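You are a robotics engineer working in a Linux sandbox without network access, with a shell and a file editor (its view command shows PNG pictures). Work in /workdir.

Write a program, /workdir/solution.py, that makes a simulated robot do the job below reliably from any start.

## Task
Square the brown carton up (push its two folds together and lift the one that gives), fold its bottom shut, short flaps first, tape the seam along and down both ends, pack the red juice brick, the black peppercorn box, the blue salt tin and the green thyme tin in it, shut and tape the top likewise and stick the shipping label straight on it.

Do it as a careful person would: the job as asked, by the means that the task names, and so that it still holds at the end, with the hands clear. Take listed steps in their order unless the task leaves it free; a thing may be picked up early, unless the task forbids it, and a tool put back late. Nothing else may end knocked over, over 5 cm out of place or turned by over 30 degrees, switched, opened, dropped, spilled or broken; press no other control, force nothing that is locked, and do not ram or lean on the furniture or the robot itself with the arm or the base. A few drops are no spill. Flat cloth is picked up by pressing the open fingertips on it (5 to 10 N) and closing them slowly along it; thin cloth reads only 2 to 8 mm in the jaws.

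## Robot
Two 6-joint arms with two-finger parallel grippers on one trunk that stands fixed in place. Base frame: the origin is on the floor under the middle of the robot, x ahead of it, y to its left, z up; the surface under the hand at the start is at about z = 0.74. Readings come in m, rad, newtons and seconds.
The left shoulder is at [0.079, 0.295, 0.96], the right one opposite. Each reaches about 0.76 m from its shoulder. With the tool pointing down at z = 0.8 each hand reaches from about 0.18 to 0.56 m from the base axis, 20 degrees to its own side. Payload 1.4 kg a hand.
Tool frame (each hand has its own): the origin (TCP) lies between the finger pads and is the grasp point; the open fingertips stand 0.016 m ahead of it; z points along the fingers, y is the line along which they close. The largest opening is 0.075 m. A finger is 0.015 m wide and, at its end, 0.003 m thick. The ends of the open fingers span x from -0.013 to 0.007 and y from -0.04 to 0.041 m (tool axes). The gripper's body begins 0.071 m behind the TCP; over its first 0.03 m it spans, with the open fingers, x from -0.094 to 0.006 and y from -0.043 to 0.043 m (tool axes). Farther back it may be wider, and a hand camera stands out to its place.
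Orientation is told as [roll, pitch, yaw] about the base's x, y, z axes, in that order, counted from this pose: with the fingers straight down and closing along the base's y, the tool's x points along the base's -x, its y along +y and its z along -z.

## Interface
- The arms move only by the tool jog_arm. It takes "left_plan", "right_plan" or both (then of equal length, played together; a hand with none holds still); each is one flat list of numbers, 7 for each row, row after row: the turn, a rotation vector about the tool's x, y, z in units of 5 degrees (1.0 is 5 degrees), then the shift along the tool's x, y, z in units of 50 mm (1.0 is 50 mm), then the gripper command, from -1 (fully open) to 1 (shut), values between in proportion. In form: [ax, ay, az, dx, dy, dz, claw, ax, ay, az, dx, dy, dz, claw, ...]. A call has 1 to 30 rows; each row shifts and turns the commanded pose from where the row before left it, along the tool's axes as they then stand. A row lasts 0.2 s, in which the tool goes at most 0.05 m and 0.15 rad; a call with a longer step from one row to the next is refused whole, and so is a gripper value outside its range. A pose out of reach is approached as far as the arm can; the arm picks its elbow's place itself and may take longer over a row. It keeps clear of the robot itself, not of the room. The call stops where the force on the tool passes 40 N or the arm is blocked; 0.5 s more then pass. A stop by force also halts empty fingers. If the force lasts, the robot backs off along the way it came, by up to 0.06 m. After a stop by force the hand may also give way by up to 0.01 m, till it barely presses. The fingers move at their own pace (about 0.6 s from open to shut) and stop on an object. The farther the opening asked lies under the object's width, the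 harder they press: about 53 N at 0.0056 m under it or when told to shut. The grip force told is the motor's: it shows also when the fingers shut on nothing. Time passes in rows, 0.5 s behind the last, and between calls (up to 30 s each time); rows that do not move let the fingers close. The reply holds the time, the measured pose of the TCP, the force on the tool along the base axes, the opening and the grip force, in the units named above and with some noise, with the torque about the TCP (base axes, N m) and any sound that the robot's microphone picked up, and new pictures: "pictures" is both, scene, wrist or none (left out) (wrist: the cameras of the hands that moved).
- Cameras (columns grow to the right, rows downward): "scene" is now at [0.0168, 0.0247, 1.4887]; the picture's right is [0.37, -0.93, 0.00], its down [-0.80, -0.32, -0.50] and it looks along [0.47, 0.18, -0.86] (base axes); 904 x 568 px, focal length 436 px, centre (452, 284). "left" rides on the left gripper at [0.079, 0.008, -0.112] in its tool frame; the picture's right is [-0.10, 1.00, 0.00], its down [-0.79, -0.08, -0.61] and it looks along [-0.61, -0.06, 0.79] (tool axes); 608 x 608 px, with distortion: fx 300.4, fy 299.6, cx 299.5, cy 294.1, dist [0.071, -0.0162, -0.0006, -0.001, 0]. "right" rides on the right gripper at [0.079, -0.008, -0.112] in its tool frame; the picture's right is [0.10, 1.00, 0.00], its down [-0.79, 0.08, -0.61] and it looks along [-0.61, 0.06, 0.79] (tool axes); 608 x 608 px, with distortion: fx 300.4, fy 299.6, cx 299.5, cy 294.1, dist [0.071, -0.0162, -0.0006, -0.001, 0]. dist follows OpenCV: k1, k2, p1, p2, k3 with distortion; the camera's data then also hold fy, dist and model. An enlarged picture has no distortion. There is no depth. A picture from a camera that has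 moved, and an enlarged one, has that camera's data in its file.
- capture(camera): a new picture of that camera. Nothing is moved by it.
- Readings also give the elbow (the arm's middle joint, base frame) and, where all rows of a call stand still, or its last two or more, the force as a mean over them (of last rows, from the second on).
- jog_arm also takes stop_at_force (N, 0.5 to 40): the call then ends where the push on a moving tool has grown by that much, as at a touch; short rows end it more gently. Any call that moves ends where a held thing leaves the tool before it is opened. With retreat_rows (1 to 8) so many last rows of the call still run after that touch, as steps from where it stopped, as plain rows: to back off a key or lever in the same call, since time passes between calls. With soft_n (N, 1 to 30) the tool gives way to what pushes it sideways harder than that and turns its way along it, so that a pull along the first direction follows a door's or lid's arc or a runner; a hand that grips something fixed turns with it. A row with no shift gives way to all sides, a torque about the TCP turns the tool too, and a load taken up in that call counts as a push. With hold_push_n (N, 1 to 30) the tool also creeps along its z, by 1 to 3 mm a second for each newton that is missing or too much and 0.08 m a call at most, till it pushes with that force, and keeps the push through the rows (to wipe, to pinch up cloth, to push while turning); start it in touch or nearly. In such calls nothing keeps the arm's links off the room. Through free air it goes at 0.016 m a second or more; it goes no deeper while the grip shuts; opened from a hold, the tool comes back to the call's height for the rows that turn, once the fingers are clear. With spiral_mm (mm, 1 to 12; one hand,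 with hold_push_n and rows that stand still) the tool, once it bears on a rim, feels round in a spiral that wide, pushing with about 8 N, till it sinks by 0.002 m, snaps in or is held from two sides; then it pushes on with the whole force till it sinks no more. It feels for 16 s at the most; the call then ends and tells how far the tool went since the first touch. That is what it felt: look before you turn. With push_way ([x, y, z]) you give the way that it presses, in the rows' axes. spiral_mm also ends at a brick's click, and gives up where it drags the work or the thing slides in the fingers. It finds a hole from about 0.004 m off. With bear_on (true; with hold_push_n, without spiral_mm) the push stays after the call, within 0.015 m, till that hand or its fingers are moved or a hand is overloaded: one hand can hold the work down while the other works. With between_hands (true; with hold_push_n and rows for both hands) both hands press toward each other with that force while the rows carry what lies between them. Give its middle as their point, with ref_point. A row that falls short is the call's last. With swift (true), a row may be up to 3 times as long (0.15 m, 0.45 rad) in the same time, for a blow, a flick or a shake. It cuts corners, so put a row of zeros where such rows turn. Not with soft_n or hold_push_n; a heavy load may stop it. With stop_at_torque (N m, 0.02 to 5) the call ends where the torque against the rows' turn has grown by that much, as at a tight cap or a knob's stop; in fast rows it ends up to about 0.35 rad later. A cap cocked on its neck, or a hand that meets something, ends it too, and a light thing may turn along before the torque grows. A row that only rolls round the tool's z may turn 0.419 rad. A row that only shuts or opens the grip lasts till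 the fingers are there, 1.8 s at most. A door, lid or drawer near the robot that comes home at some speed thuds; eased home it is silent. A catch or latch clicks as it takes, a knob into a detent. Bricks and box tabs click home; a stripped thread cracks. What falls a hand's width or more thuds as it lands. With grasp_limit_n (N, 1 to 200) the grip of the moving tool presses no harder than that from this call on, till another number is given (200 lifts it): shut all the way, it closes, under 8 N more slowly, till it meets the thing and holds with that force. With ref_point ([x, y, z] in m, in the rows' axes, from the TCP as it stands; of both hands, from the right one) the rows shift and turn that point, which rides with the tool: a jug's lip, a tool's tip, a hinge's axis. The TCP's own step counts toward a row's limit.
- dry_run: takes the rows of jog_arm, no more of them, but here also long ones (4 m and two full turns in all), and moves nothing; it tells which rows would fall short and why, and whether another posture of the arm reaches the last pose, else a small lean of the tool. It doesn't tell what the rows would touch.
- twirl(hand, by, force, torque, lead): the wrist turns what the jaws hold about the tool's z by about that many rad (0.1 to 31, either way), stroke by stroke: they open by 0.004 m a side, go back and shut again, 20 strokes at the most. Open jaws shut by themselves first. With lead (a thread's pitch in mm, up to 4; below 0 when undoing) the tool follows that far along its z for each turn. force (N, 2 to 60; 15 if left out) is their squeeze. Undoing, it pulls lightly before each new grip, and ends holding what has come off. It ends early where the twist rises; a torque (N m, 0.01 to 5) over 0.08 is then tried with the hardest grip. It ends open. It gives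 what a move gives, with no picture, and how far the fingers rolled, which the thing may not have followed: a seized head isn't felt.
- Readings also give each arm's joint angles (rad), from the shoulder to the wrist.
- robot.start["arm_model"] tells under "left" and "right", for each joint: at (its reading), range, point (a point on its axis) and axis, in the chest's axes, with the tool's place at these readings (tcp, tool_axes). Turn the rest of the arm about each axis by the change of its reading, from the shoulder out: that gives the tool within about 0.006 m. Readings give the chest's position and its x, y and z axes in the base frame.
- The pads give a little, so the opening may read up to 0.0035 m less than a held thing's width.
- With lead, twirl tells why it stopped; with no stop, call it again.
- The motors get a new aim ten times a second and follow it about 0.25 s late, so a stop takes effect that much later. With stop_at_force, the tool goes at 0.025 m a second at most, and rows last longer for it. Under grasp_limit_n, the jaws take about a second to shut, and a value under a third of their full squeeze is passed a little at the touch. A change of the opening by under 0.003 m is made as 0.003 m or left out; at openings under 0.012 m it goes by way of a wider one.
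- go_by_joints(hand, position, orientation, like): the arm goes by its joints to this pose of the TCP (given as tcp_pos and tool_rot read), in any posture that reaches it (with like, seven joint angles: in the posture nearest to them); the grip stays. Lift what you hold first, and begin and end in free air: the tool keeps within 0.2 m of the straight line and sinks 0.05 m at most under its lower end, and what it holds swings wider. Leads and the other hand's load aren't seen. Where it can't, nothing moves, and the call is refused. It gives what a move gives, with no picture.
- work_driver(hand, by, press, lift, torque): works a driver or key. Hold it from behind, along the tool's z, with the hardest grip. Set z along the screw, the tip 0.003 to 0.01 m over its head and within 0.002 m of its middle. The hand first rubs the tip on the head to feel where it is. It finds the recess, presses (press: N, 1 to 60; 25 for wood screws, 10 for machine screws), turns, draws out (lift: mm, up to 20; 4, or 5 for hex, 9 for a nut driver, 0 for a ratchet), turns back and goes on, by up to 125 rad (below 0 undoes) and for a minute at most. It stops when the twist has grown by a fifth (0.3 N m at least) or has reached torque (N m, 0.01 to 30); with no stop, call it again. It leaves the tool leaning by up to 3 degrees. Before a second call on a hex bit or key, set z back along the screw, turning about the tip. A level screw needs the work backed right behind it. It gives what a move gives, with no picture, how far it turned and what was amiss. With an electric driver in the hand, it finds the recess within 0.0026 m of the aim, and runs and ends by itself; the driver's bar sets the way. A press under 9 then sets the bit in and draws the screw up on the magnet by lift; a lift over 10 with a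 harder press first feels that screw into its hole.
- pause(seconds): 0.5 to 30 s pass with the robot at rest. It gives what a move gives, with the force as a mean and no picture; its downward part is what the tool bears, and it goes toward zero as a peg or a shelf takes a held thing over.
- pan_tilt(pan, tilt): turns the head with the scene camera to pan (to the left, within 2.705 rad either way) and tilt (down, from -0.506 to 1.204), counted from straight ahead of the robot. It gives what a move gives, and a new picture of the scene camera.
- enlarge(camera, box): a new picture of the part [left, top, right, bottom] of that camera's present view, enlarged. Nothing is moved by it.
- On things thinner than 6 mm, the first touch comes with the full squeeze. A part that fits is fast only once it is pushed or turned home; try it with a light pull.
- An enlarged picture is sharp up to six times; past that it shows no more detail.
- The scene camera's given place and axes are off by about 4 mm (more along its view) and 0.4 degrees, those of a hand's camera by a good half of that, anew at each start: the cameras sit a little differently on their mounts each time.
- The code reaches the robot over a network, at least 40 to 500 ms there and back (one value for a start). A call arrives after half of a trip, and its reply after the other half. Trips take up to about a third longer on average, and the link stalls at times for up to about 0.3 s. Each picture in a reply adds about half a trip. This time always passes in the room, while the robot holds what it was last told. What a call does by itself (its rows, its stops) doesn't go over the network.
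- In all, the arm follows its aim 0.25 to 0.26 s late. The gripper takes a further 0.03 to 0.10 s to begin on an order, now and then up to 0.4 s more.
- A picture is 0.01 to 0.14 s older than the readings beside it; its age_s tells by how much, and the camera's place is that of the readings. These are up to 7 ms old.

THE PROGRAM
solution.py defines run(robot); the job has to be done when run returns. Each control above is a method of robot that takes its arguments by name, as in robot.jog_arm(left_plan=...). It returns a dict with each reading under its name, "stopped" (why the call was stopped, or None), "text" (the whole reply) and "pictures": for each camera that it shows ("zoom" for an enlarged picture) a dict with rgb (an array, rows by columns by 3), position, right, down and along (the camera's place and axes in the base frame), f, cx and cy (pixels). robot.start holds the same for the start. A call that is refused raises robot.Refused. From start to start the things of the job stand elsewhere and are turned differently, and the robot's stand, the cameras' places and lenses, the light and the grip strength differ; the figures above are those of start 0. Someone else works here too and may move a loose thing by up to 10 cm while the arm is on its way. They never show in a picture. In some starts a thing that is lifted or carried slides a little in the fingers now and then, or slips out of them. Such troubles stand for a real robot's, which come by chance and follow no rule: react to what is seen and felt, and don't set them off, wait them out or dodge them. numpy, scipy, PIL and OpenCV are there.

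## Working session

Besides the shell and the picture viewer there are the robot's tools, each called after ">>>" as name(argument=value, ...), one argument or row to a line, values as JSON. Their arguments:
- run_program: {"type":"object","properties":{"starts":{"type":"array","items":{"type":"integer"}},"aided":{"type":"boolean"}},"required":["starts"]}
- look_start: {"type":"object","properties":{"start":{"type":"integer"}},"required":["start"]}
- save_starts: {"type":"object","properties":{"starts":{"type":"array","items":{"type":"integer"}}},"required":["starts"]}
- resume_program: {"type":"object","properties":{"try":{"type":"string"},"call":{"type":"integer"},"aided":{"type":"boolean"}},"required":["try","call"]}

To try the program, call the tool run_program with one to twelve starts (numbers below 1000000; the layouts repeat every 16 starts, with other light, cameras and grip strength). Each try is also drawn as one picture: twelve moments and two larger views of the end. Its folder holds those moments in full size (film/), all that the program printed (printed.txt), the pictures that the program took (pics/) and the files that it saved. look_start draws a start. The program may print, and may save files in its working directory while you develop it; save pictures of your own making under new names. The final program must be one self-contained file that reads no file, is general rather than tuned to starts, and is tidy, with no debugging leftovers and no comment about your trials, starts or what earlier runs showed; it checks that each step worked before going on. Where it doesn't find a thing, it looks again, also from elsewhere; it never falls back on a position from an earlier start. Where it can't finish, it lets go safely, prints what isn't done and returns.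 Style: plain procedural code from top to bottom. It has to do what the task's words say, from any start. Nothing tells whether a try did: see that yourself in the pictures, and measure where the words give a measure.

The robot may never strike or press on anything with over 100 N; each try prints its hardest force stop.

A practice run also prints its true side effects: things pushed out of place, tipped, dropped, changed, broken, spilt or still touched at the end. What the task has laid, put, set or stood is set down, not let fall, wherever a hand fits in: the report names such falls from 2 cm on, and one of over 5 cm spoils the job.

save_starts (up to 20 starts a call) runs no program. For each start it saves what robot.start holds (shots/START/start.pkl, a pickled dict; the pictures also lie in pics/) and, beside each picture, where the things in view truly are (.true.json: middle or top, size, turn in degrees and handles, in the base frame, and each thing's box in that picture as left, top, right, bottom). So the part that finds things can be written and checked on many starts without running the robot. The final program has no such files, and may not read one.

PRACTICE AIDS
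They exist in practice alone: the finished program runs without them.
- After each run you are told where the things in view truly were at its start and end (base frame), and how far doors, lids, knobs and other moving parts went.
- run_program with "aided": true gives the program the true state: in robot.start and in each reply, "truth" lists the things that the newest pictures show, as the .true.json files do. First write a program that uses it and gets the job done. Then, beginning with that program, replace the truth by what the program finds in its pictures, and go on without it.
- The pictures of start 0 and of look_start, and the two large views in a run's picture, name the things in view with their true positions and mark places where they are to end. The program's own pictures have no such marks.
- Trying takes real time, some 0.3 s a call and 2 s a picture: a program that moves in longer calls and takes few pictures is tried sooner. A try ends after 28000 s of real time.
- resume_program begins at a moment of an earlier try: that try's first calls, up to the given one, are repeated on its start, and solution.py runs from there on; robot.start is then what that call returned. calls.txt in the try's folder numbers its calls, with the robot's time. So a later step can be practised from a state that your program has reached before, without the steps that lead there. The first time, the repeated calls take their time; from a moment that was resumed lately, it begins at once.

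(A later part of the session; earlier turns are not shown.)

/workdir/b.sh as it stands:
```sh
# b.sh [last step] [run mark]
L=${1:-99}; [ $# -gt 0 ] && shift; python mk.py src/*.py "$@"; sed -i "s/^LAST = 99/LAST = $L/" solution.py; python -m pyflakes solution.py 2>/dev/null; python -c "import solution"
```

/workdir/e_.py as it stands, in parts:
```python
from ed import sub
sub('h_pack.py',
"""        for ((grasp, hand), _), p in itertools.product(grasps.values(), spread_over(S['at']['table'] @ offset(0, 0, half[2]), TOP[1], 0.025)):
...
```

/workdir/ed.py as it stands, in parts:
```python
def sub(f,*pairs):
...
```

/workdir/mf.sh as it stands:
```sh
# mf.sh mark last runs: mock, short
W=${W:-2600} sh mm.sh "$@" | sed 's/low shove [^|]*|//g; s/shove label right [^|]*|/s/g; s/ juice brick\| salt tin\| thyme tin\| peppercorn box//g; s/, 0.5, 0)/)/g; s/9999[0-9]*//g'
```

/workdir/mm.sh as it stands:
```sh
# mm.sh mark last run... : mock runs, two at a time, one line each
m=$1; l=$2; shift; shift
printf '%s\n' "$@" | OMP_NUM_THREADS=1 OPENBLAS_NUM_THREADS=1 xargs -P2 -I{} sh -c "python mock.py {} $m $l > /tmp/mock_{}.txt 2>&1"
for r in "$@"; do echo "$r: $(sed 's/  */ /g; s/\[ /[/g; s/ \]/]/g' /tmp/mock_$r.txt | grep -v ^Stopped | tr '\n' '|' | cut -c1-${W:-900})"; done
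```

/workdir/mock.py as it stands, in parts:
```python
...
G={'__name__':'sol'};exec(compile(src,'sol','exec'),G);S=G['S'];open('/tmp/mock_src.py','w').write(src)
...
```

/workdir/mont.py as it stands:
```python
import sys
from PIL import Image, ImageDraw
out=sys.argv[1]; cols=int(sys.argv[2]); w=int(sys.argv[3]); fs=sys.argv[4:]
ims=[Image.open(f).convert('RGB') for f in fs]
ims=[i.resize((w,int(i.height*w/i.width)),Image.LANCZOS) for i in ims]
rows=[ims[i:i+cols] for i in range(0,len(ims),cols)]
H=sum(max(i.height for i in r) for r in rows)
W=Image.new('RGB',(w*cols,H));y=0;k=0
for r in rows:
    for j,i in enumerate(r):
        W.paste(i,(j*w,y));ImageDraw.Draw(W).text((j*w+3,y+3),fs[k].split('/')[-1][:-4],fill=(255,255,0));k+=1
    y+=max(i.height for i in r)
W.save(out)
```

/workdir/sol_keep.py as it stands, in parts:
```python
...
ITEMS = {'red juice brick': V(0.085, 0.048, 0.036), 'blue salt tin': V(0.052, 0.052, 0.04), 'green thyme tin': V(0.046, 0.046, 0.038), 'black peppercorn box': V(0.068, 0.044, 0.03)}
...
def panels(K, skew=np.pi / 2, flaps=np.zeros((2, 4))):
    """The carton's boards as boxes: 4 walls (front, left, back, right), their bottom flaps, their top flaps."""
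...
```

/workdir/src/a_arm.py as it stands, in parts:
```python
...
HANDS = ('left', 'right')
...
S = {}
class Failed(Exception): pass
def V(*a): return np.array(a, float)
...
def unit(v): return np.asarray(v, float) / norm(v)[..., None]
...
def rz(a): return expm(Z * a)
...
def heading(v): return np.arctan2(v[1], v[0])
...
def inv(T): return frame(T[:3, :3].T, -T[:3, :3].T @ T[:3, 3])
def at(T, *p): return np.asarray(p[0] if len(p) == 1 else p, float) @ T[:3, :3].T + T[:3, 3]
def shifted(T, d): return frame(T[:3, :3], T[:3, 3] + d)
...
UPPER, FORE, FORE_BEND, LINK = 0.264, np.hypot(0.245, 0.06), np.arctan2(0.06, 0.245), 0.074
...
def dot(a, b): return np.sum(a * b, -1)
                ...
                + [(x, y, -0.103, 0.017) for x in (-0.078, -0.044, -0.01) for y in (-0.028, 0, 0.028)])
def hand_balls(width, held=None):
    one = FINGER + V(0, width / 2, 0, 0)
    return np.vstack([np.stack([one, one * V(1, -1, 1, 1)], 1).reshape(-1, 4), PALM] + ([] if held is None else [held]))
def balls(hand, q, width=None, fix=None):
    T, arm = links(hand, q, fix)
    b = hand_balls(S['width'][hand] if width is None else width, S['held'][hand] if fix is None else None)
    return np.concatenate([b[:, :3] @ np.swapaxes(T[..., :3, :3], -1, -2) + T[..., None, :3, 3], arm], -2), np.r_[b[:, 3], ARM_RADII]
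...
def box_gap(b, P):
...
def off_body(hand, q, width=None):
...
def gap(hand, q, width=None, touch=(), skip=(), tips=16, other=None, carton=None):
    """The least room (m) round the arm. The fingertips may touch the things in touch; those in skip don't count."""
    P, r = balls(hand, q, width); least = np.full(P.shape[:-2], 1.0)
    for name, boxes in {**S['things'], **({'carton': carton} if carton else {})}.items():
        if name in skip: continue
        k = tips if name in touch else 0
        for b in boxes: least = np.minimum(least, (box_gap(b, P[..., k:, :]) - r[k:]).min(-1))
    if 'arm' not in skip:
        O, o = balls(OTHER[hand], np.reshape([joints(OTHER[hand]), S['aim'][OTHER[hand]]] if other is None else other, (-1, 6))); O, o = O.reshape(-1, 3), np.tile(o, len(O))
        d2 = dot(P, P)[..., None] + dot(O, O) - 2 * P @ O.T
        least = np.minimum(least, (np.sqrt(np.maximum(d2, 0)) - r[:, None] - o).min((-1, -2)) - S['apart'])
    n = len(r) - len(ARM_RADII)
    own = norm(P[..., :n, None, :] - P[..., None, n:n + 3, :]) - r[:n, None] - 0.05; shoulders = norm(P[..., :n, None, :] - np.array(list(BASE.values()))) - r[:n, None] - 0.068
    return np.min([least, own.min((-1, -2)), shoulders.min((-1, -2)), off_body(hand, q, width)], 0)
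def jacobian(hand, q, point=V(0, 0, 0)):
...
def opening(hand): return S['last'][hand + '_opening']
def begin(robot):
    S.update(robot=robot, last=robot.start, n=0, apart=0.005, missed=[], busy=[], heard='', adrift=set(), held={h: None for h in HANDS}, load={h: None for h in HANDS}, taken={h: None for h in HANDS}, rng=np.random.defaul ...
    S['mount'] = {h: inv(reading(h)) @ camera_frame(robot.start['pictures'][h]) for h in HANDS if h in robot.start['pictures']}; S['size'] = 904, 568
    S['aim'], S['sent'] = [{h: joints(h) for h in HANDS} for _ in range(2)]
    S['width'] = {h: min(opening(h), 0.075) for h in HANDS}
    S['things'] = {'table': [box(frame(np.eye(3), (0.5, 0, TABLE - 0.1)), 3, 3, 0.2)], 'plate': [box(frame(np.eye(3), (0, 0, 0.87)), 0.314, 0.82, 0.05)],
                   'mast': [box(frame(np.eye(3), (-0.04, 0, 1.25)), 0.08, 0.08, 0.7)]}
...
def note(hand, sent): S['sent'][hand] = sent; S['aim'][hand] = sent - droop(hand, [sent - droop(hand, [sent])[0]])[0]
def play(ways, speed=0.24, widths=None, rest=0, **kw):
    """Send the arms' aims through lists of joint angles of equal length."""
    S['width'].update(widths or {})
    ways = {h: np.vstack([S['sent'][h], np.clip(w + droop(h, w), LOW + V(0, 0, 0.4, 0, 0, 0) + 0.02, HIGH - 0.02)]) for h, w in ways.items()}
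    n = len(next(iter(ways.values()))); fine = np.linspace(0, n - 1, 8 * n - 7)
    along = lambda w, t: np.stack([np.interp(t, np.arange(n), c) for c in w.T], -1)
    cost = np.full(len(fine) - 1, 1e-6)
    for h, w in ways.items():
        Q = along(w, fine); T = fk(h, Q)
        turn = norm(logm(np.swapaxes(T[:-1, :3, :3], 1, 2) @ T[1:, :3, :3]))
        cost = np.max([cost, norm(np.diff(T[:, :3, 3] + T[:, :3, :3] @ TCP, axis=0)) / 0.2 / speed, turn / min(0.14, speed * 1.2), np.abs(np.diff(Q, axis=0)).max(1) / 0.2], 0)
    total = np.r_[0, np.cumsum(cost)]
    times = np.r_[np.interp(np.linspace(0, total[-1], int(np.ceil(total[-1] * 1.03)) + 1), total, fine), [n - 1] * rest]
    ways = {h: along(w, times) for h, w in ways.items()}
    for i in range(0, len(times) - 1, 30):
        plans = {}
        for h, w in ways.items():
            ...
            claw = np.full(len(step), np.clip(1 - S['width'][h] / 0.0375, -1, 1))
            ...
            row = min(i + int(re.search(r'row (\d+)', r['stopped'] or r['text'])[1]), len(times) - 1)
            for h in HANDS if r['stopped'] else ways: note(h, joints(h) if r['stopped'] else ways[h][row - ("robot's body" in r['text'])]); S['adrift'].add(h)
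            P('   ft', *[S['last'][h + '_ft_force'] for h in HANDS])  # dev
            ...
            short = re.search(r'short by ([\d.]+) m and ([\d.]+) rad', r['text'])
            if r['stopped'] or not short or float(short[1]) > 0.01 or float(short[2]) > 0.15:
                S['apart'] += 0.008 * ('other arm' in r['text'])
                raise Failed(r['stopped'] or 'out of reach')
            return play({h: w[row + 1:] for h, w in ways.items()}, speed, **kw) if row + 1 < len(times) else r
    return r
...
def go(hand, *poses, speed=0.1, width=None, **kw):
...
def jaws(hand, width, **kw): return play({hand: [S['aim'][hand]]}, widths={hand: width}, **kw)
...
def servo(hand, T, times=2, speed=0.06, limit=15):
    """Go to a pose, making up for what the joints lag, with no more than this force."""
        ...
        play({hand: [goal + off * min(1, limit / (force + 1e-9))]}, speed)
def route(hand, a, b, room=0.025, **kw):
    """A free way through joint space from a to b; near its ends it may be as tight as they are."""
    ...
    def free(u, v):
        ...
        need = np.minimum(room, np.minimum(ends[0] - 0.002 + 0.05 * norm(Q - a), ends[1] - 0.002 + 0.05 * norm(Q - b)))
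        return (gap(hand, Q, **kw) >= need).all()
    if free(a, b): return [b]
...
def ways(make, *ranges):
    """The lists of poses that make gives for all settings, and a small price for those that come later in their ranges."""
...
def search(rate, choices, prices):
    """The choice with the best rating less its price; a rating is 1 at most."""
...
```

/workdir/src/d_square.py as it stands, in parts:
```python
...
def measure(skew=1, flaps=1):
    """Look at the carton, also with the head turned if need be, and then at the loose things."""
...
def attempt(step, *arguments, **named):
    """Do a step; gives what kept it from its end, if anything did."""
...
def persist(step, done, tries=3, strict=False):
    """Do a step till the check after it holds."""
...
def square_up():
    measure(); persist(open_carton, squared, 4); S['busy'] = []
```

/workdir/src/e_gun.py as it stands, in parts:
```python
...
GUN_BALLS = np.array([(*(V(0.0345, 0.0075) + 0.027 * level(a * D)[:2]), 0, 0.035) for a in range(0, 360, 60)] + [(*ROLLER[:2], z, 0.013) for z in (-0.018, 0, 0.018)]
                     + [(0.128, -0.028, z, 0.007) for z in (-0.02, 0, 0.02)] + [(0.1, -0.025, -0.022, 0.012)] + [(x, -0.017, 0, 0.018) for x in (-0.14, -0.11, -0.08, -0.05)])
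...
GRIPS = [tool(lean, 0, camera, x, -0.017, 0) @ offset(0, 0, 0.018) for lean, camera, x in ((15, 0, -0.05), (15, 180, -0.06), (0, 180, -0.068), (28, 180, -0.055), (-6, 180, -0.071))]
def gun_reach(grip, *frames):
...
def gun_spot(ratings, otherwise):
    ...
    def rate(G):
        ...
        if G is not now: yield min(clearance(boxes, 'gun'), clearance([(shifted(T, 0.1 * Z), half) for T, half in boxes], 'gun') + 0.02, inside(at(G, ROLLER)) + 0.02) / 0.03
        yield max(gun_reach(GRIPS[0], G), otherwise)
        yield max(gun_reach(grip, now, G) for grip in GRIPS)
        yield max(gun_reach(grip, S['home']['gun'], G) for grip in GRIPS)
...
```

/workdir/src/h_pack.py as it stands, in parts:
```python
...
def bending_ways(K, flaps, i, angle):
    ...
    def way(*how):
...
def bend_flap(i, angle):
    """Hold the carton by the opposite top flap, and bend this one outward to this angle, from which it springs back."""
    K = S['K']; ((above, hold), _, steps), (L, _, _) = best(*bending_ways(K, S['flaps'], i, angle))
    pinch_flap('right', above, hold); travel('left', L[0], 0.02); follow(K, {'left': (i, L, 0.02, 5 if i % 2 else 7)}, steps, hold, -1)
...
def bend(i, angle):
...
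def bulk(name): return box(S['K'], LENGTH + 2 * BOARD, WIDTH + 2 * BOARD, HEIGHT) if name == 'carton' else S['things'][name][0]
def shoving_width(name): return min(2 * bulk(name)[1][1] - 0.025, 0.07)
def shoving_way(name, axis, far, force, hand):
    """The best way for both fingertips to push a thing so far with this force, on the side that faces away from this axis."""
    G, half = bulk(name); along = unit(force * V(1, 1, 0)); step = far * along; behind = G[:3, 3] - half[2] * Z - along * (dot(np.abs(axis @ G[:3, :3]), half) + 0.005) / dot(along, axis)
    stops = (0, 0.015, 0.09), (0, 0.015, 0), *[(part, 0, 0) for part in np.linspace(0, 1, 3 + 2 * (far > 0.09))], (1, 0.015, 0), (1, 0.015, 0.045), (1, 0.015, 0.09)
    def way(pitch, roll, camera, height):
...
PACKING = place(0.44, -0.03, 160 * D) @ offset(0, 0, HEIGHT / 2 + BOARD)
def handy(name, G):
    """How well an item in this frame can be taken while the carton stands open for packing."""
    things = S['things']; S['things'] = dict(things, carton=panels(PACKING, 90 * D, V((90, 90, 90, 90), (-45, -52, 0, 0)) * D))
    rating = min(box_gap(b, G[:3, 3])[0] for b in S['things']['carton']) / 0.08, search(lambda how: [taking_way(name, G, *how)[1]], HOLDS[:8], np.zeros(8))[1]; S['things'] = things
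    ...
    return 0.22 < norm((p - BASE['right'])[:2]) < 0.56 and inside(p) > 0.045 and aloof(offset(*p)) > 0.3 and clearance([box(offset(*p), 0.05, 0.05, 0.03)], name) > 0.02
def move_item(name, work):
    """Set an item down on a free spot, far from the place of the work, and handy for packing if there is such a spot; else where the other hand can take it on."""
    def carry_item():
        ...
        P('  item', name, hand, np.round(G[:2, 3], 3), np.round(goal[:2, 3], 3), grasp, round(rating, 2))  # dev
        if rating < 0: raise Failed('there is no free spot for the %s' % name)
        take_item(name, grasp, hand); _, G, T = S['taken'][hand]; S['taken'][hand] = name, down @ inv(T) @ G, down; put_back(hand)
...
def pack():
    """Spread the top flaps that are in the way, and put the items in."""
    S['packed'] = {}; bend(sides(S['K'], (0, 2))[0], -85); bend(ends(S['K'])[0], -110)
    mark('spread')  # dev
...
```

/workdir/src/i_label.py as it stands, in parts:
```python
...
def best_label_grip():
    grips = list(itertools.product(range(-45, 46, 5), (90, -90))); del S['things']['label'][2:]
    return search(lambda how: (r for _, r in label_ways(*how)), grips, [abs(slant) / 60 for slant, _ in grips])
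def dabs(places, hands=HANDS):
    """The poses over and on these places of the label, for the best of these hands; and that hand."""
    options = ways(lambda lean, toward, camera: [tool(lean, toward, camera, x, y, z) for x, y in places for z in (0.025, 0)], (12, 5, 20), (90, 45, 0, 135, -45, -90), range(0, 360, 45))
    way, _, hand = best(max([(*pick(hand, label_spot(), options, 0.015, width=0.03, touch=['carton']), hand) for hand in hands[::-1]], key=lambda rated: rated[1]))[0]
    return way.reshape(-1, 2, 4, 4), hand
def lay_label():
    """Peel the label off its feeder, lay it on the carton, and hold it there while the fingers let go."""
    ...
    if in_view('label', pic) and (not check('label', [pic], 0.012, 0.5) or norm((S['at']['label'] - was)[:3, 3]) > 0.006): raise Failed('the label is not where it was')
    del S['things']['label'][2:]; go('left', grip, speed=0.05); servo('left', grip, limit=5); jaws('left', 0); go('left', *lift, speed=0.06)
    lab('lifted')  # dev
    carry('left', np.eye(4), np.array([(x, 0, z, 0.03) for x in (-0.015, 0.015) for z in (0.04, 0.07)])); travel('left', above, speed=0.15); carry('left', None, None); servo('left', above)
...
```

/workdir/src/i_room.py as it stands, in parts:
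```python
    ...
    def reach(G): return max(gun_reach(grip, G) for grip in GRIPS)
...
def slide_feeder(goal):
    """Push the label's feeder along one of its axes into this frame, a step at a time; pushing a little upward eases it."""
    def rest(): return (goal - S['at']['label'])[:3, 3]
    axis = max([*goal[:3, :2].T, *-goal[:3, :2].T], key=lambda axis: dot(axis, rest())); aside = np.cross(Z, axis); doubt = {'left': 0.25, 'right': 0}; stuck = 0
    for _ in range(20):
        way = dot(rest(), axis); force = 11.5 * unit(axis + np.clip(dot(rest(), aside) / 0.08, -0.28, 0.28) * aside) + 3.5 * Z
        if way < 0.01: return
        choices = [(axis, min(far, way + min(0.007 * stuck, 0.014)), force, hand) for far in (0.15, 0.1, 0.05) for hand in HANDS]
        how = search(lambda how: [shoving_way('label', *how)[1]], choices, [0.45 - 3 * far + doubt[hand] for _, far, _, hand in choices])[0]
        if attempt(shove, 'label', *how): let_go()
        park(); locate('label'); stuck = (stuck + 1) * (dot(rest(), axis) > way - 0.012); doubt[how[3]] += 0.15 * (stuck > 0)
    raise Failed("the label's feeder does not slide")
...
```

```bash
cd /workdir && grep -h "label lifted" runs/1[12]*/log.txt | awk '{print $NF}' | sort | uniq -c | tr '\n' ' '; cat > e1.py <<'EOF'
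from ed import sub
sub('a_arm.py',
"def hand_balls(width, held=None):",
"RAIL = np.array([(-0.092, y, -0.088, 0.006) for y in (-0.046, 0.046)])\ndef hand_balls(width, held=None):",
"S['held'][hand] if fix is None else None)", "S['held'][hand] if fix is None else RAIL)",
"    return np.min([least, own.min((-1, -2)), shoulders.min((-1, -2)), off_body(hand, q, width)], 0)",
"    body = off_body(hand, q, width)\n    return np.min([least, own.min((-1, -2)), shoulders.min((-1, -2)), body, 3 * body - 0.012], 0)",
"def play(ways, speed=0.24, widths=None, rest=0, **kw):", "def play(ways, speed=0.24, widths=None, shortfalls=0, **kw):",
"    times = np.r_[np.interp(np.linspace(0, total[-1], int(np.ceil(total[-1] * 1.03)) + 1), total, fine), [n - 1] * rest]",
"    times = np.interp(np.linspace(0, total[-1], int(np.ceil(total[-1] * 1.03)) + 1), total, fine)",
"""ways[h][row - ("robot's body" in r['text'])])""", """ways[h][row - bool(re.search(h + " hand out of reach.*robot's body", r['text']))])""",
"float(short[2]) > 0.15:", "float(short[2]) > 0.15 or shortfalls > 4:",
"for h, w in ways.items()}, speed, **kw) if row + 1 < len(times) else r", "for h, w in ways.items()}, speed, None, shortfalls + 1, **kw) if row + 1 < len(times) else r",
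'''def route(hand, a, b, room=0.025, **kw):''',
'''def outreach(q):
    """How far the wrist keeps from the upright through the shoulder, where its poses no longer tell the arm's turn."""
    a = q[..., 1] + q[..., 2]
    return 0.02 + UPPER * np.sin(q[..., 1]) + FORE * np.sin(a - FORE_BEND) + LINK * np.sin(a + q[..., 3])
def route(hand, a, b, room=0.025, **kw):''',
"        return (gap(hand, Q, **kw) >= need).all()", "        return outreach(Q).min() > min(0.024, outreach(a), outreach(b)) - 0.002 and (gap(hand, Q, **kw) >= need).all()")
sub('i_label.py',
"""    del S['things']['label'][2:]; go('left', grip, speed=0.05); servo('left', grip, limit=5); jaws('left', 0); go('left', *lift, speed=0.06)
""",
"""    del S['things']['label'][2:]
    for back in np.outer((0, -0.007, -0.014), was[:3, 0]):
        go('left', shifted(grip, back), speed=0.05); servo('left', shifted(grip, back), limit=5); jaws('left', 0)
        if opening('left') < 0.003: break
        jaws('left', 0.03)
    else: raise Failed('the jaws are on the feeder, not on the label')
    go('left', *[shifted(T, back) for T in lift], speed=0.06)
""")
sub('h_pack.py',
"def shoving_width(name): return min(2 * bulk(name)[1][1] - 0.025, 0.07)", "def shoving_width(name): return min(2 * bulk(name)[1][1] - 0.025, 0.06 if name == 'label' else 0.07)",
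"behind = G[:3, 3] - half[2] * Z - along * (dot(np.abs(axis @ G[:3, :3]), half) + 0.005) / dot(along, axis)",
"behind = G[:3, 3] - half[2] * Z - (axis + along / dot(along, axis)) / 2 * (dot(np.abs(axis @ G[:3, :3]), half) + 0.005)",
'''    """Hold the carton by the opposite top flap, and bend this one outward to this angle, from which it springs back."""
    K = S['K']; ((above''',
'''    """Hold the carton by the opposite top flap, and bend this one outward to this angle, or as far as there is room; it springs halfway back."""
    K = S['K']; angle = search(lambda a: (way[1] + 0.5 for way in bending_ways(K, S['flaps'], i, a)), angle + V(0, 10, 20), V(0, 0.5, 1.2))[0]; ((above''',
"def move_item(name, work):", "def move_item(name, work, least=0):",
"        if rating < 0: raise Failed('there is no free spot", "        if rating < least: raise Failed('there is no free spot")
sub('d_square.py',
"    measure(); persist(open_carton, squared, 4); S['busy'] = []",
"""    measure(); persist(open_carton, squared, 4); S['busy'] = []
    for name in ITEMS:
        if handy(name, S['things'][name][0][0]) < 0.45: attempt(move_item, name, PACKING, 0.45)""")
sub('i_room.py',
'''    """Push the label's feeder along one of its axes into this frame, a step at a time; pushing a little upward eases it."""''',
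'''    """Push the label's feeder along one of its axes into this frame, a step at a time, and straighten it by degrees; pushing a little upward eases it."""''',
"""    axis = max([*goal[:3, :2].T, *-goal[:3, :2].T], key=lambda axis: dot(axis, rest())); aside = np.cross(Z, axis); doubt""",
"""    course = max([*goal[:3, :2].T, *-goal[:3, :2].T], key=lambda axis: dot(axis, rest())); doubt""",
"""        way = dot(rest(), axis); force = 11.5 * unit(axis + np.clip(dot(rest(), aside) / 0.08, -0.28, 0.28) * aside) + 3.5 * Z
        if way < 0.01: return
        choices = [(axis, min(far, way + min(0.007 * stuck, 0.014)), force, hand) for far in (0.15, 0.1, 0.05) for hand in HANDS]
""",
"""        way = dot(rest(), course); askew = heading((inv(goal) @ S['at']['label'])[:3, 0]); straight = abs(askew) < 15 * D
        if way < (0.01 if straight else -0.015): return
        turn = askew - np.clip(askew, -12 * D, 12 * D); axis = rz(turn) @ course; slant = np.clip(dot(rest(), np.cross(Z, course)) / 0.08, -0.27, 0.27)
        force = 11.5 * rz(np.clip(slant - turn, -0.27, 0.27)) @ axis + 3.5 * Z
        choices = [(axis, min(far, max(way, 0.01 + 0.01 * (not straight)) + min(0.007 * stuck, 0.014)), force, hand) for far in (0.05, 0.1, 0.15)[:1 + 2 * int(straight)] for hand in HANDS]
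""",
"stuck = (stuck + 1) * (dot(rest(), axis) > way - 0.012)", "stuck = (stuck + 1) * (dot(rest(), course) > way - 0.012)")
EOF
python e1.py && sh b.sh && grep -n "rest=" src/*.py | head
```

```text
      6 0.0       3 0.0001       7 0.0002       7 0.0003       2 0.0004 
```

```bash
cd /workdir && time sh mf.sh s1 99 120_start200 120_start210
```

```text
120_start200:  feeder [0.028 -0.4 0.] opening [0.42 -0.055] 24| item red right [0.415 -0.086] [0.205 -0.692] (-8) 0.88| item blue right [0.528 -0.018] [0.293 -0.78] (22) 1| s  s  s  s item green right [0.365 -0.004] [0.186 -0.568] (0) 0.82| item black left [0.419 0.149] [0.272 0.015] (0) 0.3| item black left [0.272 0.015] [0.413 0.157] (0) 0.33| opening [0.42 -0.055] 24 0.97 []| gun spot [0.026 -0.588] -39 0.89 ready 1.0| opening spot [0.42 -0.055] 24 0.97| item black left [0.413 0.157] [0.413 0.157] (28, 0.5, 14) 0.4| move left [0.405 -0.045 0.868] 155 1.0| low crease [0.4]| shove carton right [-0.045 0.021 0.] 1.0| low tip_over [1.0, 0.2, 0.4]| tip [0.34 0.] 0.18769128833133442| move left [0.435 -0.045 0.795] 155 0.54| low bend_flap [1.0, -0.5]|TROUBLE the hands cannot reach that| low bend_flap [1.0, -0.5]| slot red [-0.05 0.034 0.] 0.84 right (0) 1| slot black [-0.05 -0.034 0.] 0.91 left (22) -0.0| item black left [0.413 0.157] [0.344 -0.161] (40, 0.5, 14) 0.92| low put_in [-0.6, 0.0]| low take_item [-0.6]| slot blue [0.035 0.034 0.] 0.98 right (22) 0.98| slot green [0.035 -0.034 0.] 0.51 right (15) 0.55| spot [0.435 0.045 0.795]| s s sTROUBLE the jaws are on the feeder, not on the label|DONE [171s]|
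120_start210:  feeder [0.027 0.027 0.] opening [0.44 -0.13] 8|  s s item red right [0.419 -0.031] [0.33 -0.536] (0) 0.93| item blue right [0.503 -0.121] [0.278 -0.766] (0) 1| item green right [0.651 -0.039] [0.065 -0.59] (40) 0.5| item black left [0.574 -0.09] [0.522 0.119] (40, -1, 0) 0.4| opening [0.44 -0.13] 8 0.99 []| gun spot [0.164 -0.559] -44 0.6 ready -68.1| opening spot [0.44 -0.13] 8 0.99| item black left [0.522 0.119] [0.258 -0.147] (32) 0.5| move left [0.435 -0.045 0.868] 160 0.84| move left [0.435 -0.045 0.868] 160 1.0| low crease [0.2]| gun spot [0.126 -0.497] 3 0.44 ready 1.0| low tip_over [1.3, 0.2, 0.9]| tip [0.43 -0.02] 0.1| move left [0.45 -0.045 0.795] 160 0.9| slot red [-0.05 0.034 0.] 0.54 right (-8) 1| slot black [-0.05 -0.034 0.] 0.91 right (15) 0.38| item black right [0.258 -0.147] [0.259 -0.642] (22) 1| slot blue [0.02 0.034 0.] 0.29 right (15) 0.75| slot green [0.035 -0.034 0.] 0.55 right (15) 0.55| spot [0.372 -0.177 0.795]|TROUBLE the jaws are on the feeder, not on the label|DONE [130s]|
real	2m52.049s
user	4m47.941s
sys	0m11.453s
```

```bash
cd /workdir && grep -n "gun spot\|   gun \|at gun\|BEGIN\|TROUBLE" runs/120_start210/log.txt | sed -n 1,60p | cut -c1-200
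```

```text
1:BEGIN finding the things 0 0
52:  at gun  [ 0.164 -0.559  0.769] -44 err [ 2 -2  0] 0.4
62:BEGIN making room 92 135
321:  gun spot [ 0.164 -0.559] -44 0.6 ready -68.1
323:BEGIN squaring the carton up 243 415
510:TROUBLE the walls do not give
667:BEGIN standing it bottom up 430 758
725:BEGIN folding the bottom 458 828
934:BEGIN taping the bottom 565 1007
939:  at gun 0.40 [ 0.165 -0.557  0.769] -46 err [3 0 0] -1.7
942:  at gun 0.88 [ 0.164 -0.562  0.769] -43 err [ 2 -5  0] 1.1
946:  gun spot [ 0.108 -0.484] 15 0.44 ready 0.9
950:  at gun 0.79 [ 0.166 -0.559  0.769] -43 err [ 4 -2  0] 0.6
958:   gun lifted off (array([-3., -0., -0.]), -1, 1) F [-0.2  0.1  0.6] o 0.0217
967:  at gun 0.00 [ 0.108 -0.484  0.769] 15 err [ 5 10  0] 1.4
970:  at gun 0.74 [ 0.105 -0.492  0.769] 15 err [2 2 0] 1.2
972:  at gun 0.79 [ 0.102 -0.493  0.769] 15 err [-1  1  0] 0.9
980:   gun lifted off (array([  2.,  -0., -17.]), -1, 15) F [ 4.1  0.9 -2.1] o 0.0217
1052:TROUBLE the tape does not take
1074:  at gun 0.00 [ 0.102 -0.493  0.769] 15 err [-6  2  0] 0.9
1077:  at gun 0.71 [ 0.11  -0.494  0.769] 15 err [2 1 0] 0.7
1081:  gun spot [ 0.108 -0.484] 15 0.47 ready 0.9
1085:  at gun 0.71 [ 0.111 -0.493  0.769] 15 err [3 2 0] 0.5
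1093:   gun lifted off (array([ -4.,  -1., -21.]), -1, 17) F [ 1.8  0.6 -1.8] o 0.0217
1102:  at gun 0.00 [ 0.108 -0.484  0.769] 15 err [-3  9  0] 1.4
1105:  at gun 0.85 [ 0.113 -0.492  0.769] 16 err [2 1 0] 1.5
1107:  at gun 0.82 [ 0.111 -0.492  0.769] 15 err [0 1 0] 0.7
1115:   gun lifted off (array([  1.,  -0., -16.]), 0, 15) F [ 3.8  0.9 -2.1] o 0.0217
1187:TROUBLE the tape does not take
1209:  at gun 0.07 [ 0.107 -0.495  0.769] 15 err [-15   5   0] 0.5
1212:  at gun 0.27 [ 0.108 -0.495  0.769] 18 err [-14   5   0] 3.5
1213:  at gun 0.88 [ 0.123 -0.498  0.769] 14 err [1 2 0] 0.2
1217:  gun spot [ 0.126 -0.497] 3 0.26 ready 0.9
1221:  at gun 0.66 [ 0.125 -0.499  0.769] 15 err [3 1 0] 0.6
1229:   gun lifted off (array([ -1.,  -0., -12.]), 0, 10) F [-0.2  0.3  0.2] o 0.0217
1238:  at gun 0.22 [ 0.133 -0.501  0.769] 3 err [1 1 0] 0.8
1241:  at gun 0.79 [ 0.134 -0.501  0.769] 3 err [2 1 0] 0.8
1243:  at gun 0.90 [ 0.132 -0.502  0.769] 3 err [0 0 0] 1.0
1251:   gun lifted off (array([-0., -0., -2.]), 0, 0) F [ 1.3 -0.4 -0.9] o 0.0217
1417:BEGIN turning the carton over 819 1450
1531:BEGIN packing 876 1579
1772:TROUBLE out of reach
1833:TROUBLE there is no free spot for the black peppercorn box
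1846:TROUBLE there is no free spot for the black peppercorn box
1858:TROUBLE there is no free spot for the black peppercorn box
1870:TROUBLE there is no free spot for the black peppercorn box
1874:TROUBLE there is no free spot for the black peppercorn box
1895:TROUBLE there is no free spot for the black peppercorn box
1908:TROUBLE there is no free spot for the black peppercorn box
1920:TROUBLE there is no free spot for the black peppercorn box
1932:TROUBLE there is no free spot for the black peppercorn box
1936:TROUBLE there is no free spot for the black peppercorn box
1957:TROUBLE there is no free spot for the black peppercorn box
1970:TROUBLE there is no free spot for the black peppercorn box
1982:TROUBLE there is no free spot for the black peppercorn box
1994:TROUBLE there is no free spot for the black peppercorn box
1998:TROUBLE there is no free spot for the black peppercorn box
2006:TROUBLE there is no free spot for the black peppercorn box
```

```bash
cd /workdir && sed -n 964,981p runs/120_start210/log.txt | cut -c1-160; ls runs/120_start210/pics | awk -F_ '$1>=575 && $1<=600' | grep -v json | tr '\n' ' '; ls runs/120_start210/ | grep fit_5[789] | tr '\n' ' '
```

```text
#584 t=1047.8 r p=[ 0.0555 -0.5193  0.7549] F=[ 0.7 -0.  -4.3] o=0.0459
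#585 t=1049.6 r p=[ 0.0563 -0.5119  0.8289] F=[ 0.6 -0.2  2.5] o=0.0459
#586 t=1052.5 r p=[ 0.3194 -0.3806  1.1334] F=[-2.1  0.4  2.4] o=0.0459
  at gun 0.00 [ 0.108 -0.484  0.769] 15 err [ 5 10  0] 1.4
#588 t=1055.8 r p=[ 0.0993 -0.5461  0.9308] F=[ 0.4  1.8 -4.4] o=0.0747
#590 t=1058.9 r p=[ 0.3148 -0.3778  1.1334] F=[-0.2  0.4  1.5] o=0.0747
  at gun 0.74 [ 0.105 -0.492  0.769] 15 err [2 2 0] 1.2
#591 t=1063.7 r p=[ 0.0642 -0.5222  0.8357] F=[ 2.1 -0.3 -3.9] o=0.0549
  at gun 0.79 [ 0.102 -0.493  0.769] 15 err [-1  1  0] 0.9
#593 t=1065.5 r p=[ 0.0618 -0.5206  0.7928] F=[ 2.8 -0.3 -5.3] o=0.0549
#594 t=1066.5 r p=[ 0.0629 -0.52    0.7911] F=[ 2.5 -0.3 -4.6] o=0.0549
#595 t=1068.0 r p=[ 0.061  -0.5257  0.7565] F=[ 2.3 -0.  -5.1] o=0.0549
#596 t=1068.9 r p=[ 0.063  -0.5214  0.7522] F=[ 2.3  0.1 -4.9] o=0.0549
#597 t=1069.8 r p=[ 0.0626 -0.5209  0.7515] F=[ 2.1  0.1 -4.4] o=0.0549
#598 t=1071.1 r p=[ 0.0631 -0.5209  0.751 ] F=[ 1.7  0.2 -3.8] o=0.0217
#599 t=1072.8 r p=[ 0.0613 -0.534   0.8303] F=[-0.6  1.9  1.4] o=0.0217
   gun lifted off (array([  2.,  -0., -17.]), -1, 15) F [ 4.1  0.9 -2.1] o 0.0217
  chose right [] 0.0119 {'mast': ((0.012), 5)}
575_zoom.png 576_scene.png fit_571_gun.jpg fit_587_gun.jpg fit_590_gun.jpg fit_592_gun.jpg 
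```

```bash
cd /workdir && ls runs/120_start210/pics | wc -l; ls runs/120_start210/pics | head -40 | tr '\n' ' '; python mont.py v/m.png 2 700 runs/120_start210/fit_587_gun.jpg runs/120_start210/fit_590_gun.jpg runs/120_start210/fit_592_gun.jpg runs/120_start210/fit_571_gun.jpg
```

```text
456
000_left.json 000_left.png 000_right.json 000_right.png 000_scene.json 000_scene.png 003_scene.json 003_scene.png 004_scene.json 004_scene.png 005_scene.json 005_scene.png 006_scene.json 006_scene.png 007_zoom.json 007_zoom.png 008_scene.json 008_scene.png 009_zoom.json 009_zoom.png 010_scene.json 010_scene.png 011_zoom.json 011_zoom.png 012_scene.json 012_scene.png 013_zoom.json 013_zoom.png 014_scene.json 014_scene.png 015_scene.json 015_scene.png 016_scene.json 016_scene.png 017_scene.json 017_scene.png 018_zoom.json 018_zoom.png 021_left.json 021_left.png 
```

View /workdir/v/m.png

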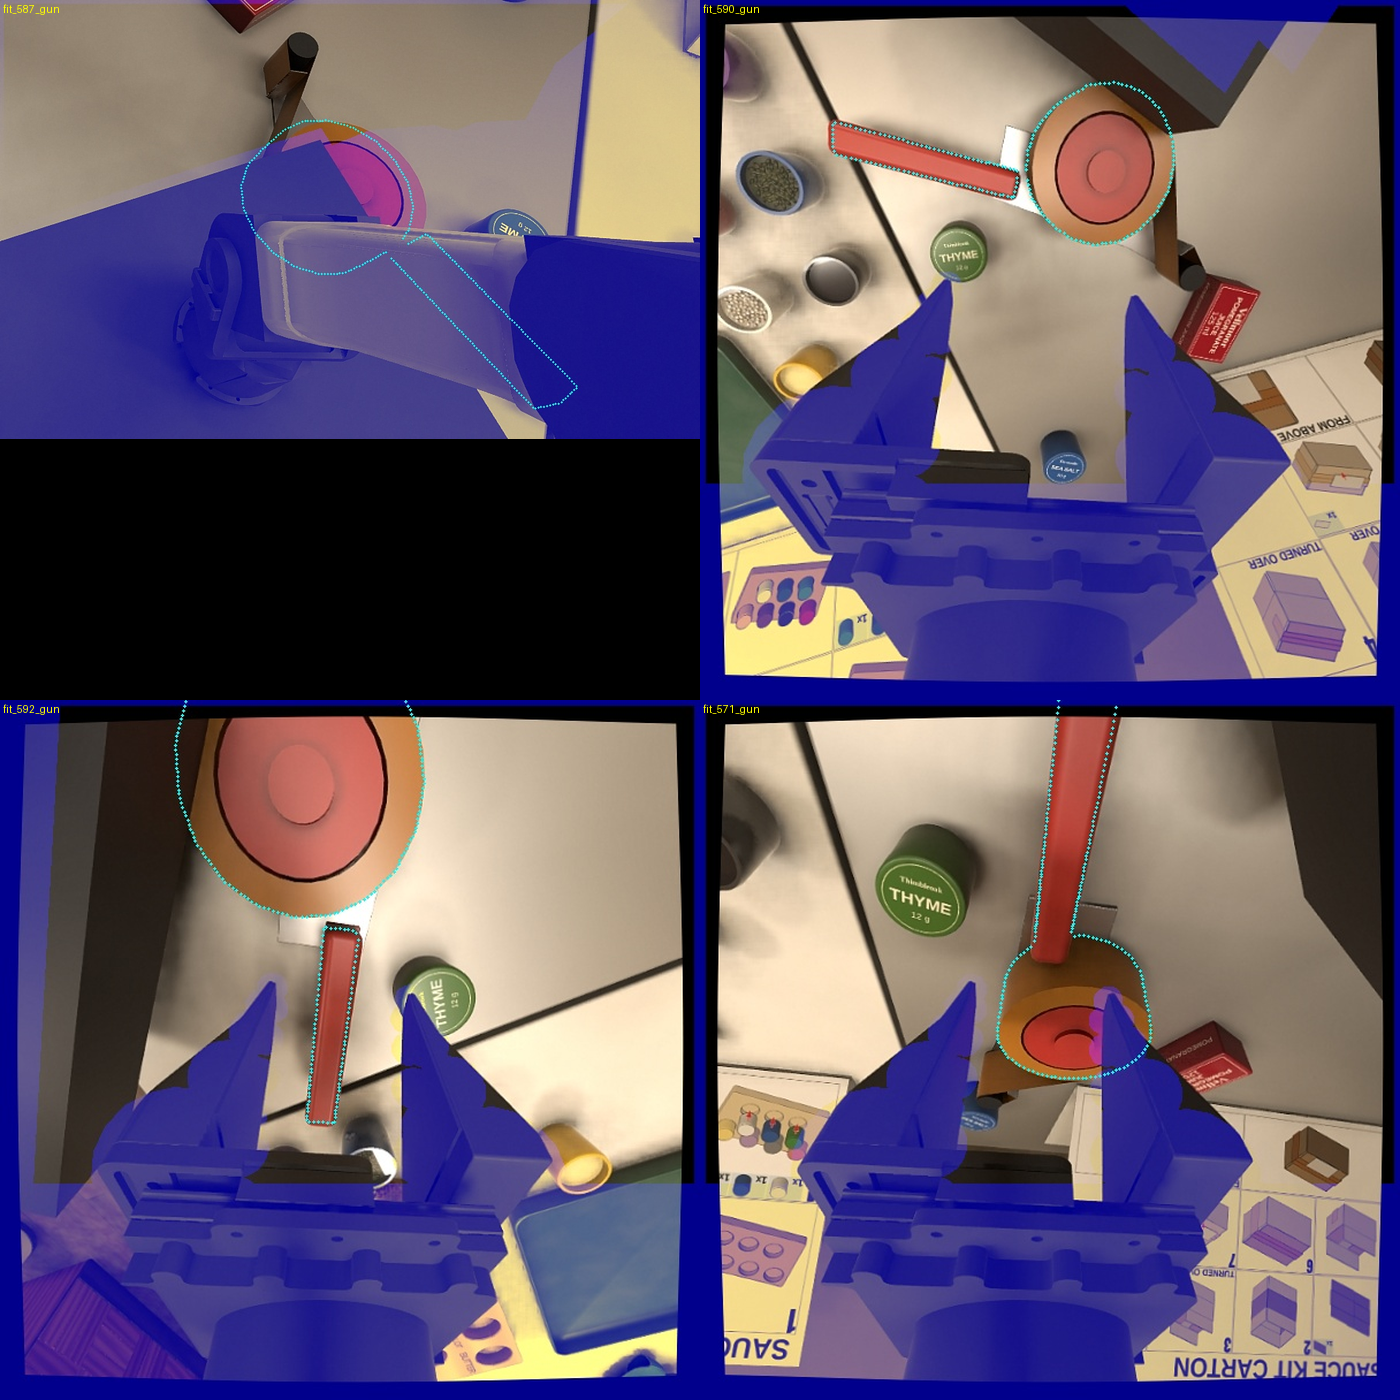

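```bash
cd /workdir && cat > e1.py <<'EOF'
from ed import sub
sub('a_arm.py', "0.314, 0.82, 0.05)", "0.314, 0.866, 0.05)")
sub('e_gun.py',
"        yield max(gun_reach(GRIPS[0], G), otherwise)\n",
"        yield max(min(gun_reach(GRIPS[0], G), (box_gap(S['things']['plate'][0], at(G, GUN_BALLS[:, :3]) + 0.1 * Z) - GUN_BALLS[:, 3]).min() / 0.006), otherwise)\n")
sub('h_pack.py',
"S['things'] = dict(things, carton=panels(PACKING, 90 * D, V((90, 90, 90, 90), (-45, -52, 0, 0)) * D))",
"S['things'] = things if 'packed' in things else dict(things, carton=panels(PACKING, 90 * D, V((90, 90, 90, 90), (-45, -52, 0, 0)) * D))",
"    S['packed'] = {}; bend(", "    S['packed'] = {}; S['things']['packed'] = []; bend(")
EOF
python e1.py && sh b.sh && grep -n "opening" mock.py | head; time sh mf.sh s1 99 120_start200 120_start210
```

```text
20:    elif not re.match(('BEGIN|'*V+'TROUBLE|FAILED|UNREACH|DONE|  (opening|gun spot|move|tip|spot|item|shove|feeder|slot)'),l): return
31:S['last']={'left_joint angles':[],'right_joint angles':[],'t':0,'text':'','stopped':None,'left_tcp_pos':0,'left_opening':0.003,'right_opening':0.003};S['robot']=Mock()
46:G['opening']=lambda h:0.02
120_start200:  feeder [0.028 -0.4 0.] opening [0.42 -0.055] 24| item red right [0.415 -0.086] [0.205 -0.692] (-8) 0.88| item blue right [0.528 -0.018] [0.293 -0.78] (22) 1| s  s  s  s item green right [0.365 -0.004] [0.186 -0.568] (0) 0.82| item black left [0.419 0.149] [0.272 0.015] (0) 0.3| item black left [0.272 0.015] [0.413 0.157] (0) 0.33| opening [0.42 -0.055] 24 0.97 []| gun spot [0.026 -0.588] -39 0.89 ready 1.0| opening spot [0.42 -0.055] 24 0.97| item black left [0.413 0.157] [0.413 0.157] (28, 0.5, 14) 0.4| move left [0.405 -0.045 0.868] 155 1.0| low crease [0.4]| shove carton right [-0.045 0.021 0.] 1.0|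 low tip_over [1.0, 0.2, 0.4]| tip [0.34 0.] 0.18769128833133442| move left [0.435 -0.045 0.795] 155 0.54| low bend_flap [1.0, -0.5]|TROUBLE the hands cannot reach that| low bend_flap [1.0, -0.5]| slot red [-0.05 0.034 0.] 0.84 right (0) 1| slot black [-0.05 -0.034 0.] 0.91 left (22) -0.0| item black left [0.413 0.157] [0.238 -0.126] (40, 0.5, 14) 0.76| low put_in [1.0, 0.0]| slot blue [0.035 0.034 0.] 0.98 right (22) 0.98| slot green [0.035 -0.034 0.] 0.51 right (15) 0.55| spot [0.435 0.045 0.795]| s s sTROUBLE the jaws are on the feeder, not on the label|DONE [184s]|
120_start210:  feeder [0.027 0.027 0.] opening [0.44 -0.13] 8|  s s item red right [0.419 -0.031] [0.33 -0.536] (0) 0.93| item blue right [0.503 -0.121] [0.278 -0.766] (0) 1| item green right [0.651 -0.039] [0.065 -0.59] (40) 0.5| item black left [0.574 -0.09] [0.522 0.119] (40, -1, 0) 0.4| opening [0.44 -0.13] 8 0.99 []| gun spot [0.164 -0.559] -44 0.6 ready -68.1| opening spot [0.44 -0.13] 8 0.99| item black left [0.522 0.119] [0.258 -0.147] (32) 0.5| move left [0.435 -0.045 0.868] 160 0.84| move left [0.435 -0.045 0.868] 160 1.0| low crease [0.2]| gun spot [0.126 -0.497] 3 0.44 ready 1.0| low tip_over [1.3, 0.2, 0.9]| tip [0.43 -0.02] 0.1| move left [0.45 -0.045 0.795] 160 0.9| slot red [-0.05 0.034 0.] 0.54 right (-8) 1| slot black [-0.05 -0.034 0.] 0.91 right (15) 0.38| item black right [0.258 -0.147] [0.259 -0.642] (22) 1| slot blue [0.02 0.034 0.] 0.29 right (15) 0.75| slot green [0.035 -0.034 0.] 0.55 right (15) 0.55| spot [0.372 -0.177 0.795]|TROUBLE the jaws are on the feeder, not on the label|DONE [139s]|
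real	3m4.143s
user	5m6.761s
sys	0m12.305s
```

```bash
cd /workdir && sed -n 25,60p mock.py | cut -c1-260
```

```text
        def f(**kw):
            for h in ('left','right'):
                if h+'_plan' in kw:
                    rows=np.reshape(kw[h+'_plan'],(-1,7));assert np.linalg.norm(rows[:,:3],axis=1).max()*5*np.pi/180<=0.15 and np.linalg.norm(rows[:,3:6],axis=1).max()<=1,rows
            return dict(S['last'],t=S['last']['t']+1)
        return f
S['last']={'left_joint angles':[],'right_joint angles':[],'t':0,'text':'','stopped':None,'left_tcp_pos':0,'left_opening':0.003,'right_opening':0.003};S['robot']=Mock()
G['TRUE']={h:S['aim'][h] for h in S['aim']}
def bear(hand,T,force=0,point=0): return list(G['ik'](hand,np.reshape(T,(-1,4,4)))[0])
def measure(skew=1,flaps=1,hands=G['HANDS']):
    G['park'](*hands);S.pop('before',None);return True
def roll(H,into,step,goal,tilt,hold):
    p=G['roller'](H);w=G['unit'](step);p=p+w*(goal-p@w);G['press_roller'](H,p,tilt(p),0*w,hold);S['heard']+='rip'*9
nop=lambda *a,**k:True
G.update(refine=lambda pics,c,b,T,*a:(T,1),P=P,joints=lambda h:S['aim'][h],bear=bear,measure=measure,roll=roll,**dict.fromkeys('locate check watch look close_up loc show gun lab mark label_lies report versus turn_head'.split(),nop),begin=nop,restore=lambda:S['
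best0=G['best']
def best(*rated):
    r=[round(float(x[1]),1) for x in rated]
    if min(r)<0.5: print('   low',sys._getframe(1).f_code.co_name,r)
    return best0(*rated)
G['best']=best
G['opening']=lambda h:0.02
G.update(track=lambda:G['seam'](S['K']),land=lambda H,p,tilt,press,hold,aside=0:G['press_roller'](H,p,tilt,0*press,hold),tape_shows=nop,squared=nop,in_view=lambda *a:False)
def is_packed(name):
    G['park']();S['at'].pop(name,None);S['things'].pop(name,None);S['things']['packed']=list(S['packed'].values());return name in S['packed']
G['is_packed']=is_packed
def mark(name): pickle.dump(pickle.dumps(({k:v for k,v in S.items() if k not in('robot','last')},{})),open('/tmp/mark_%s_%s.pkl'%(LAY or sys.argv[1],name),'wb'))
G['mark']=mark
if os.environ.get('FROM'): S.update(pickle.loads(pickle.load(open('/tmp/mark_%s_%s.pkl'%(LAY or sys.argv[1],os.environ['FROM']),'rb')))[0])
G['run'](S['robot'])
```

```bash
cd /workdir && python - <<'EOF'
s=open('mock.py').read()
s=s.replace("G['run'](S['robot'])","S['things']['plate']=[G['box'](G['offset'](0,0,0.87),0.314,0.866,0.05)]\nG['run'](S['robot'])")
s=s.replace("G['opening']=lambda h:0.02","G['opening']=lambda h:0.02*(sys._getframe(1).f_code.co_name!='lay_label')")
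open('mock.py','w').write(s)
EOF
time sh mf.sh s1 99 120_start200 120_start210
```

```text
120_start200:  feeder [0.028 -0.4 0.] opening [0.42 -0.055] 24| item red right [0.415 -0.086] [0.205 -0.692] (-8) 0.88| item blue right [0.528 -0.018] [0.293 -0.78] (22) 1| s  s  s  s item green right [0.365 -0.004] [0.186 -0.568] (0) 0.82| item black left [0.419 0.149] [0.272 0.015] (0) 0.3| item black left [0.272 0.015] [0.413 0.157] (0) 0.33| opening [0.42 -0.055] 24 0.97 []| gun spot [0.026 -0.588] -39 0.89 ready 1.0| opening spot [0.42 -0.055] 24 0.97| item black left [0.413 0.157] [0.413 0.157] (28, 0.5, 14) 0.4| move left [0.405 -0.045 0.868] 155 1.0| low crease [0.4]| shove carton right [-0.045 0.021 0.] 1.0| low tip_over [1.0, 0.2, 0.4]| tip [0.34 0.] 0.18769128833133442| move left [0.435 -0.045 0.795] 155 0.54| low bend_flap [1.0, -0.5]|TROUBLE the hands cannot reach that| low bend_flap [1.0, -0.5]| slot red [-0.05 0.034 0.] 0.84 right (0) 1| slot black [-0.05 -0.034 0.] 0.91 left (22) -0.0| item black left [0.413 0.157] [0.238 -0.126] (40, 0.5, 14) 0.76| low put_in [1.0, 0.0]| slot blue [0.035 0.034 0.] 0.98 right (22) 0.98| slot green [0.035 -0.034 0.] 0.51 right (15) 0.55| spot [0.435 0.045 0.795]| s s sDONE [201s]|
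120_start210:  feeder [0.027 0.027 0.] opening [0.44 -0.13] 8|  s s item red right [0.419 -0.031] [0.33 -0.536] (0) 0.93| item blue right [0.503 -0.121] [0.278 -0.766] (0) 1| item green right [0.651 -0.039] [0.065 -0.59] (40) 0.5| item black left [0.574 -0.09] [0.522 0.119] (40, -1, 0) 0.4| opening [0.44 -0.13] 8 0.99 []| gun spot [0.164 -0.559] -44 0.6 ready -68.1| opening spot [0.44 -0.13] 8 0.99| item black left [0.522 0.119] [0.258 -0.147] (32) 0.5| move left [0.435 -0.045 0.868] 160 0.84| move left [0.435 -0.045 0.868] 160 1.0| low crease [0.2]| gun spot [0.216 -0.577] -129 0.44 ready 0.8| low tip_over [1.3, 0.2, 0.9]| tip [0.43 -0.02] 0.1| move left [0.45 -0.045 0.795] 160 0.9| slot red [-0.05 0.034 0.] 0.54 right (0) 1| slot black [-0.05 -0.034 0.] 0.91 right (15) 0.38| item black right [0.258 -0.147] [0.365 -0.5] (22) 1| slot blue [0.02 0.034 0.] 0.29 right (15) 0.75| slot green [0.035 -0.034 0.] 0.55 right (15) 0.55| spot [0.372 -0.177 0.795]|DONE [153s]|
real	3m21.236s
user	5m32.164s
sys	0m13.615s
```

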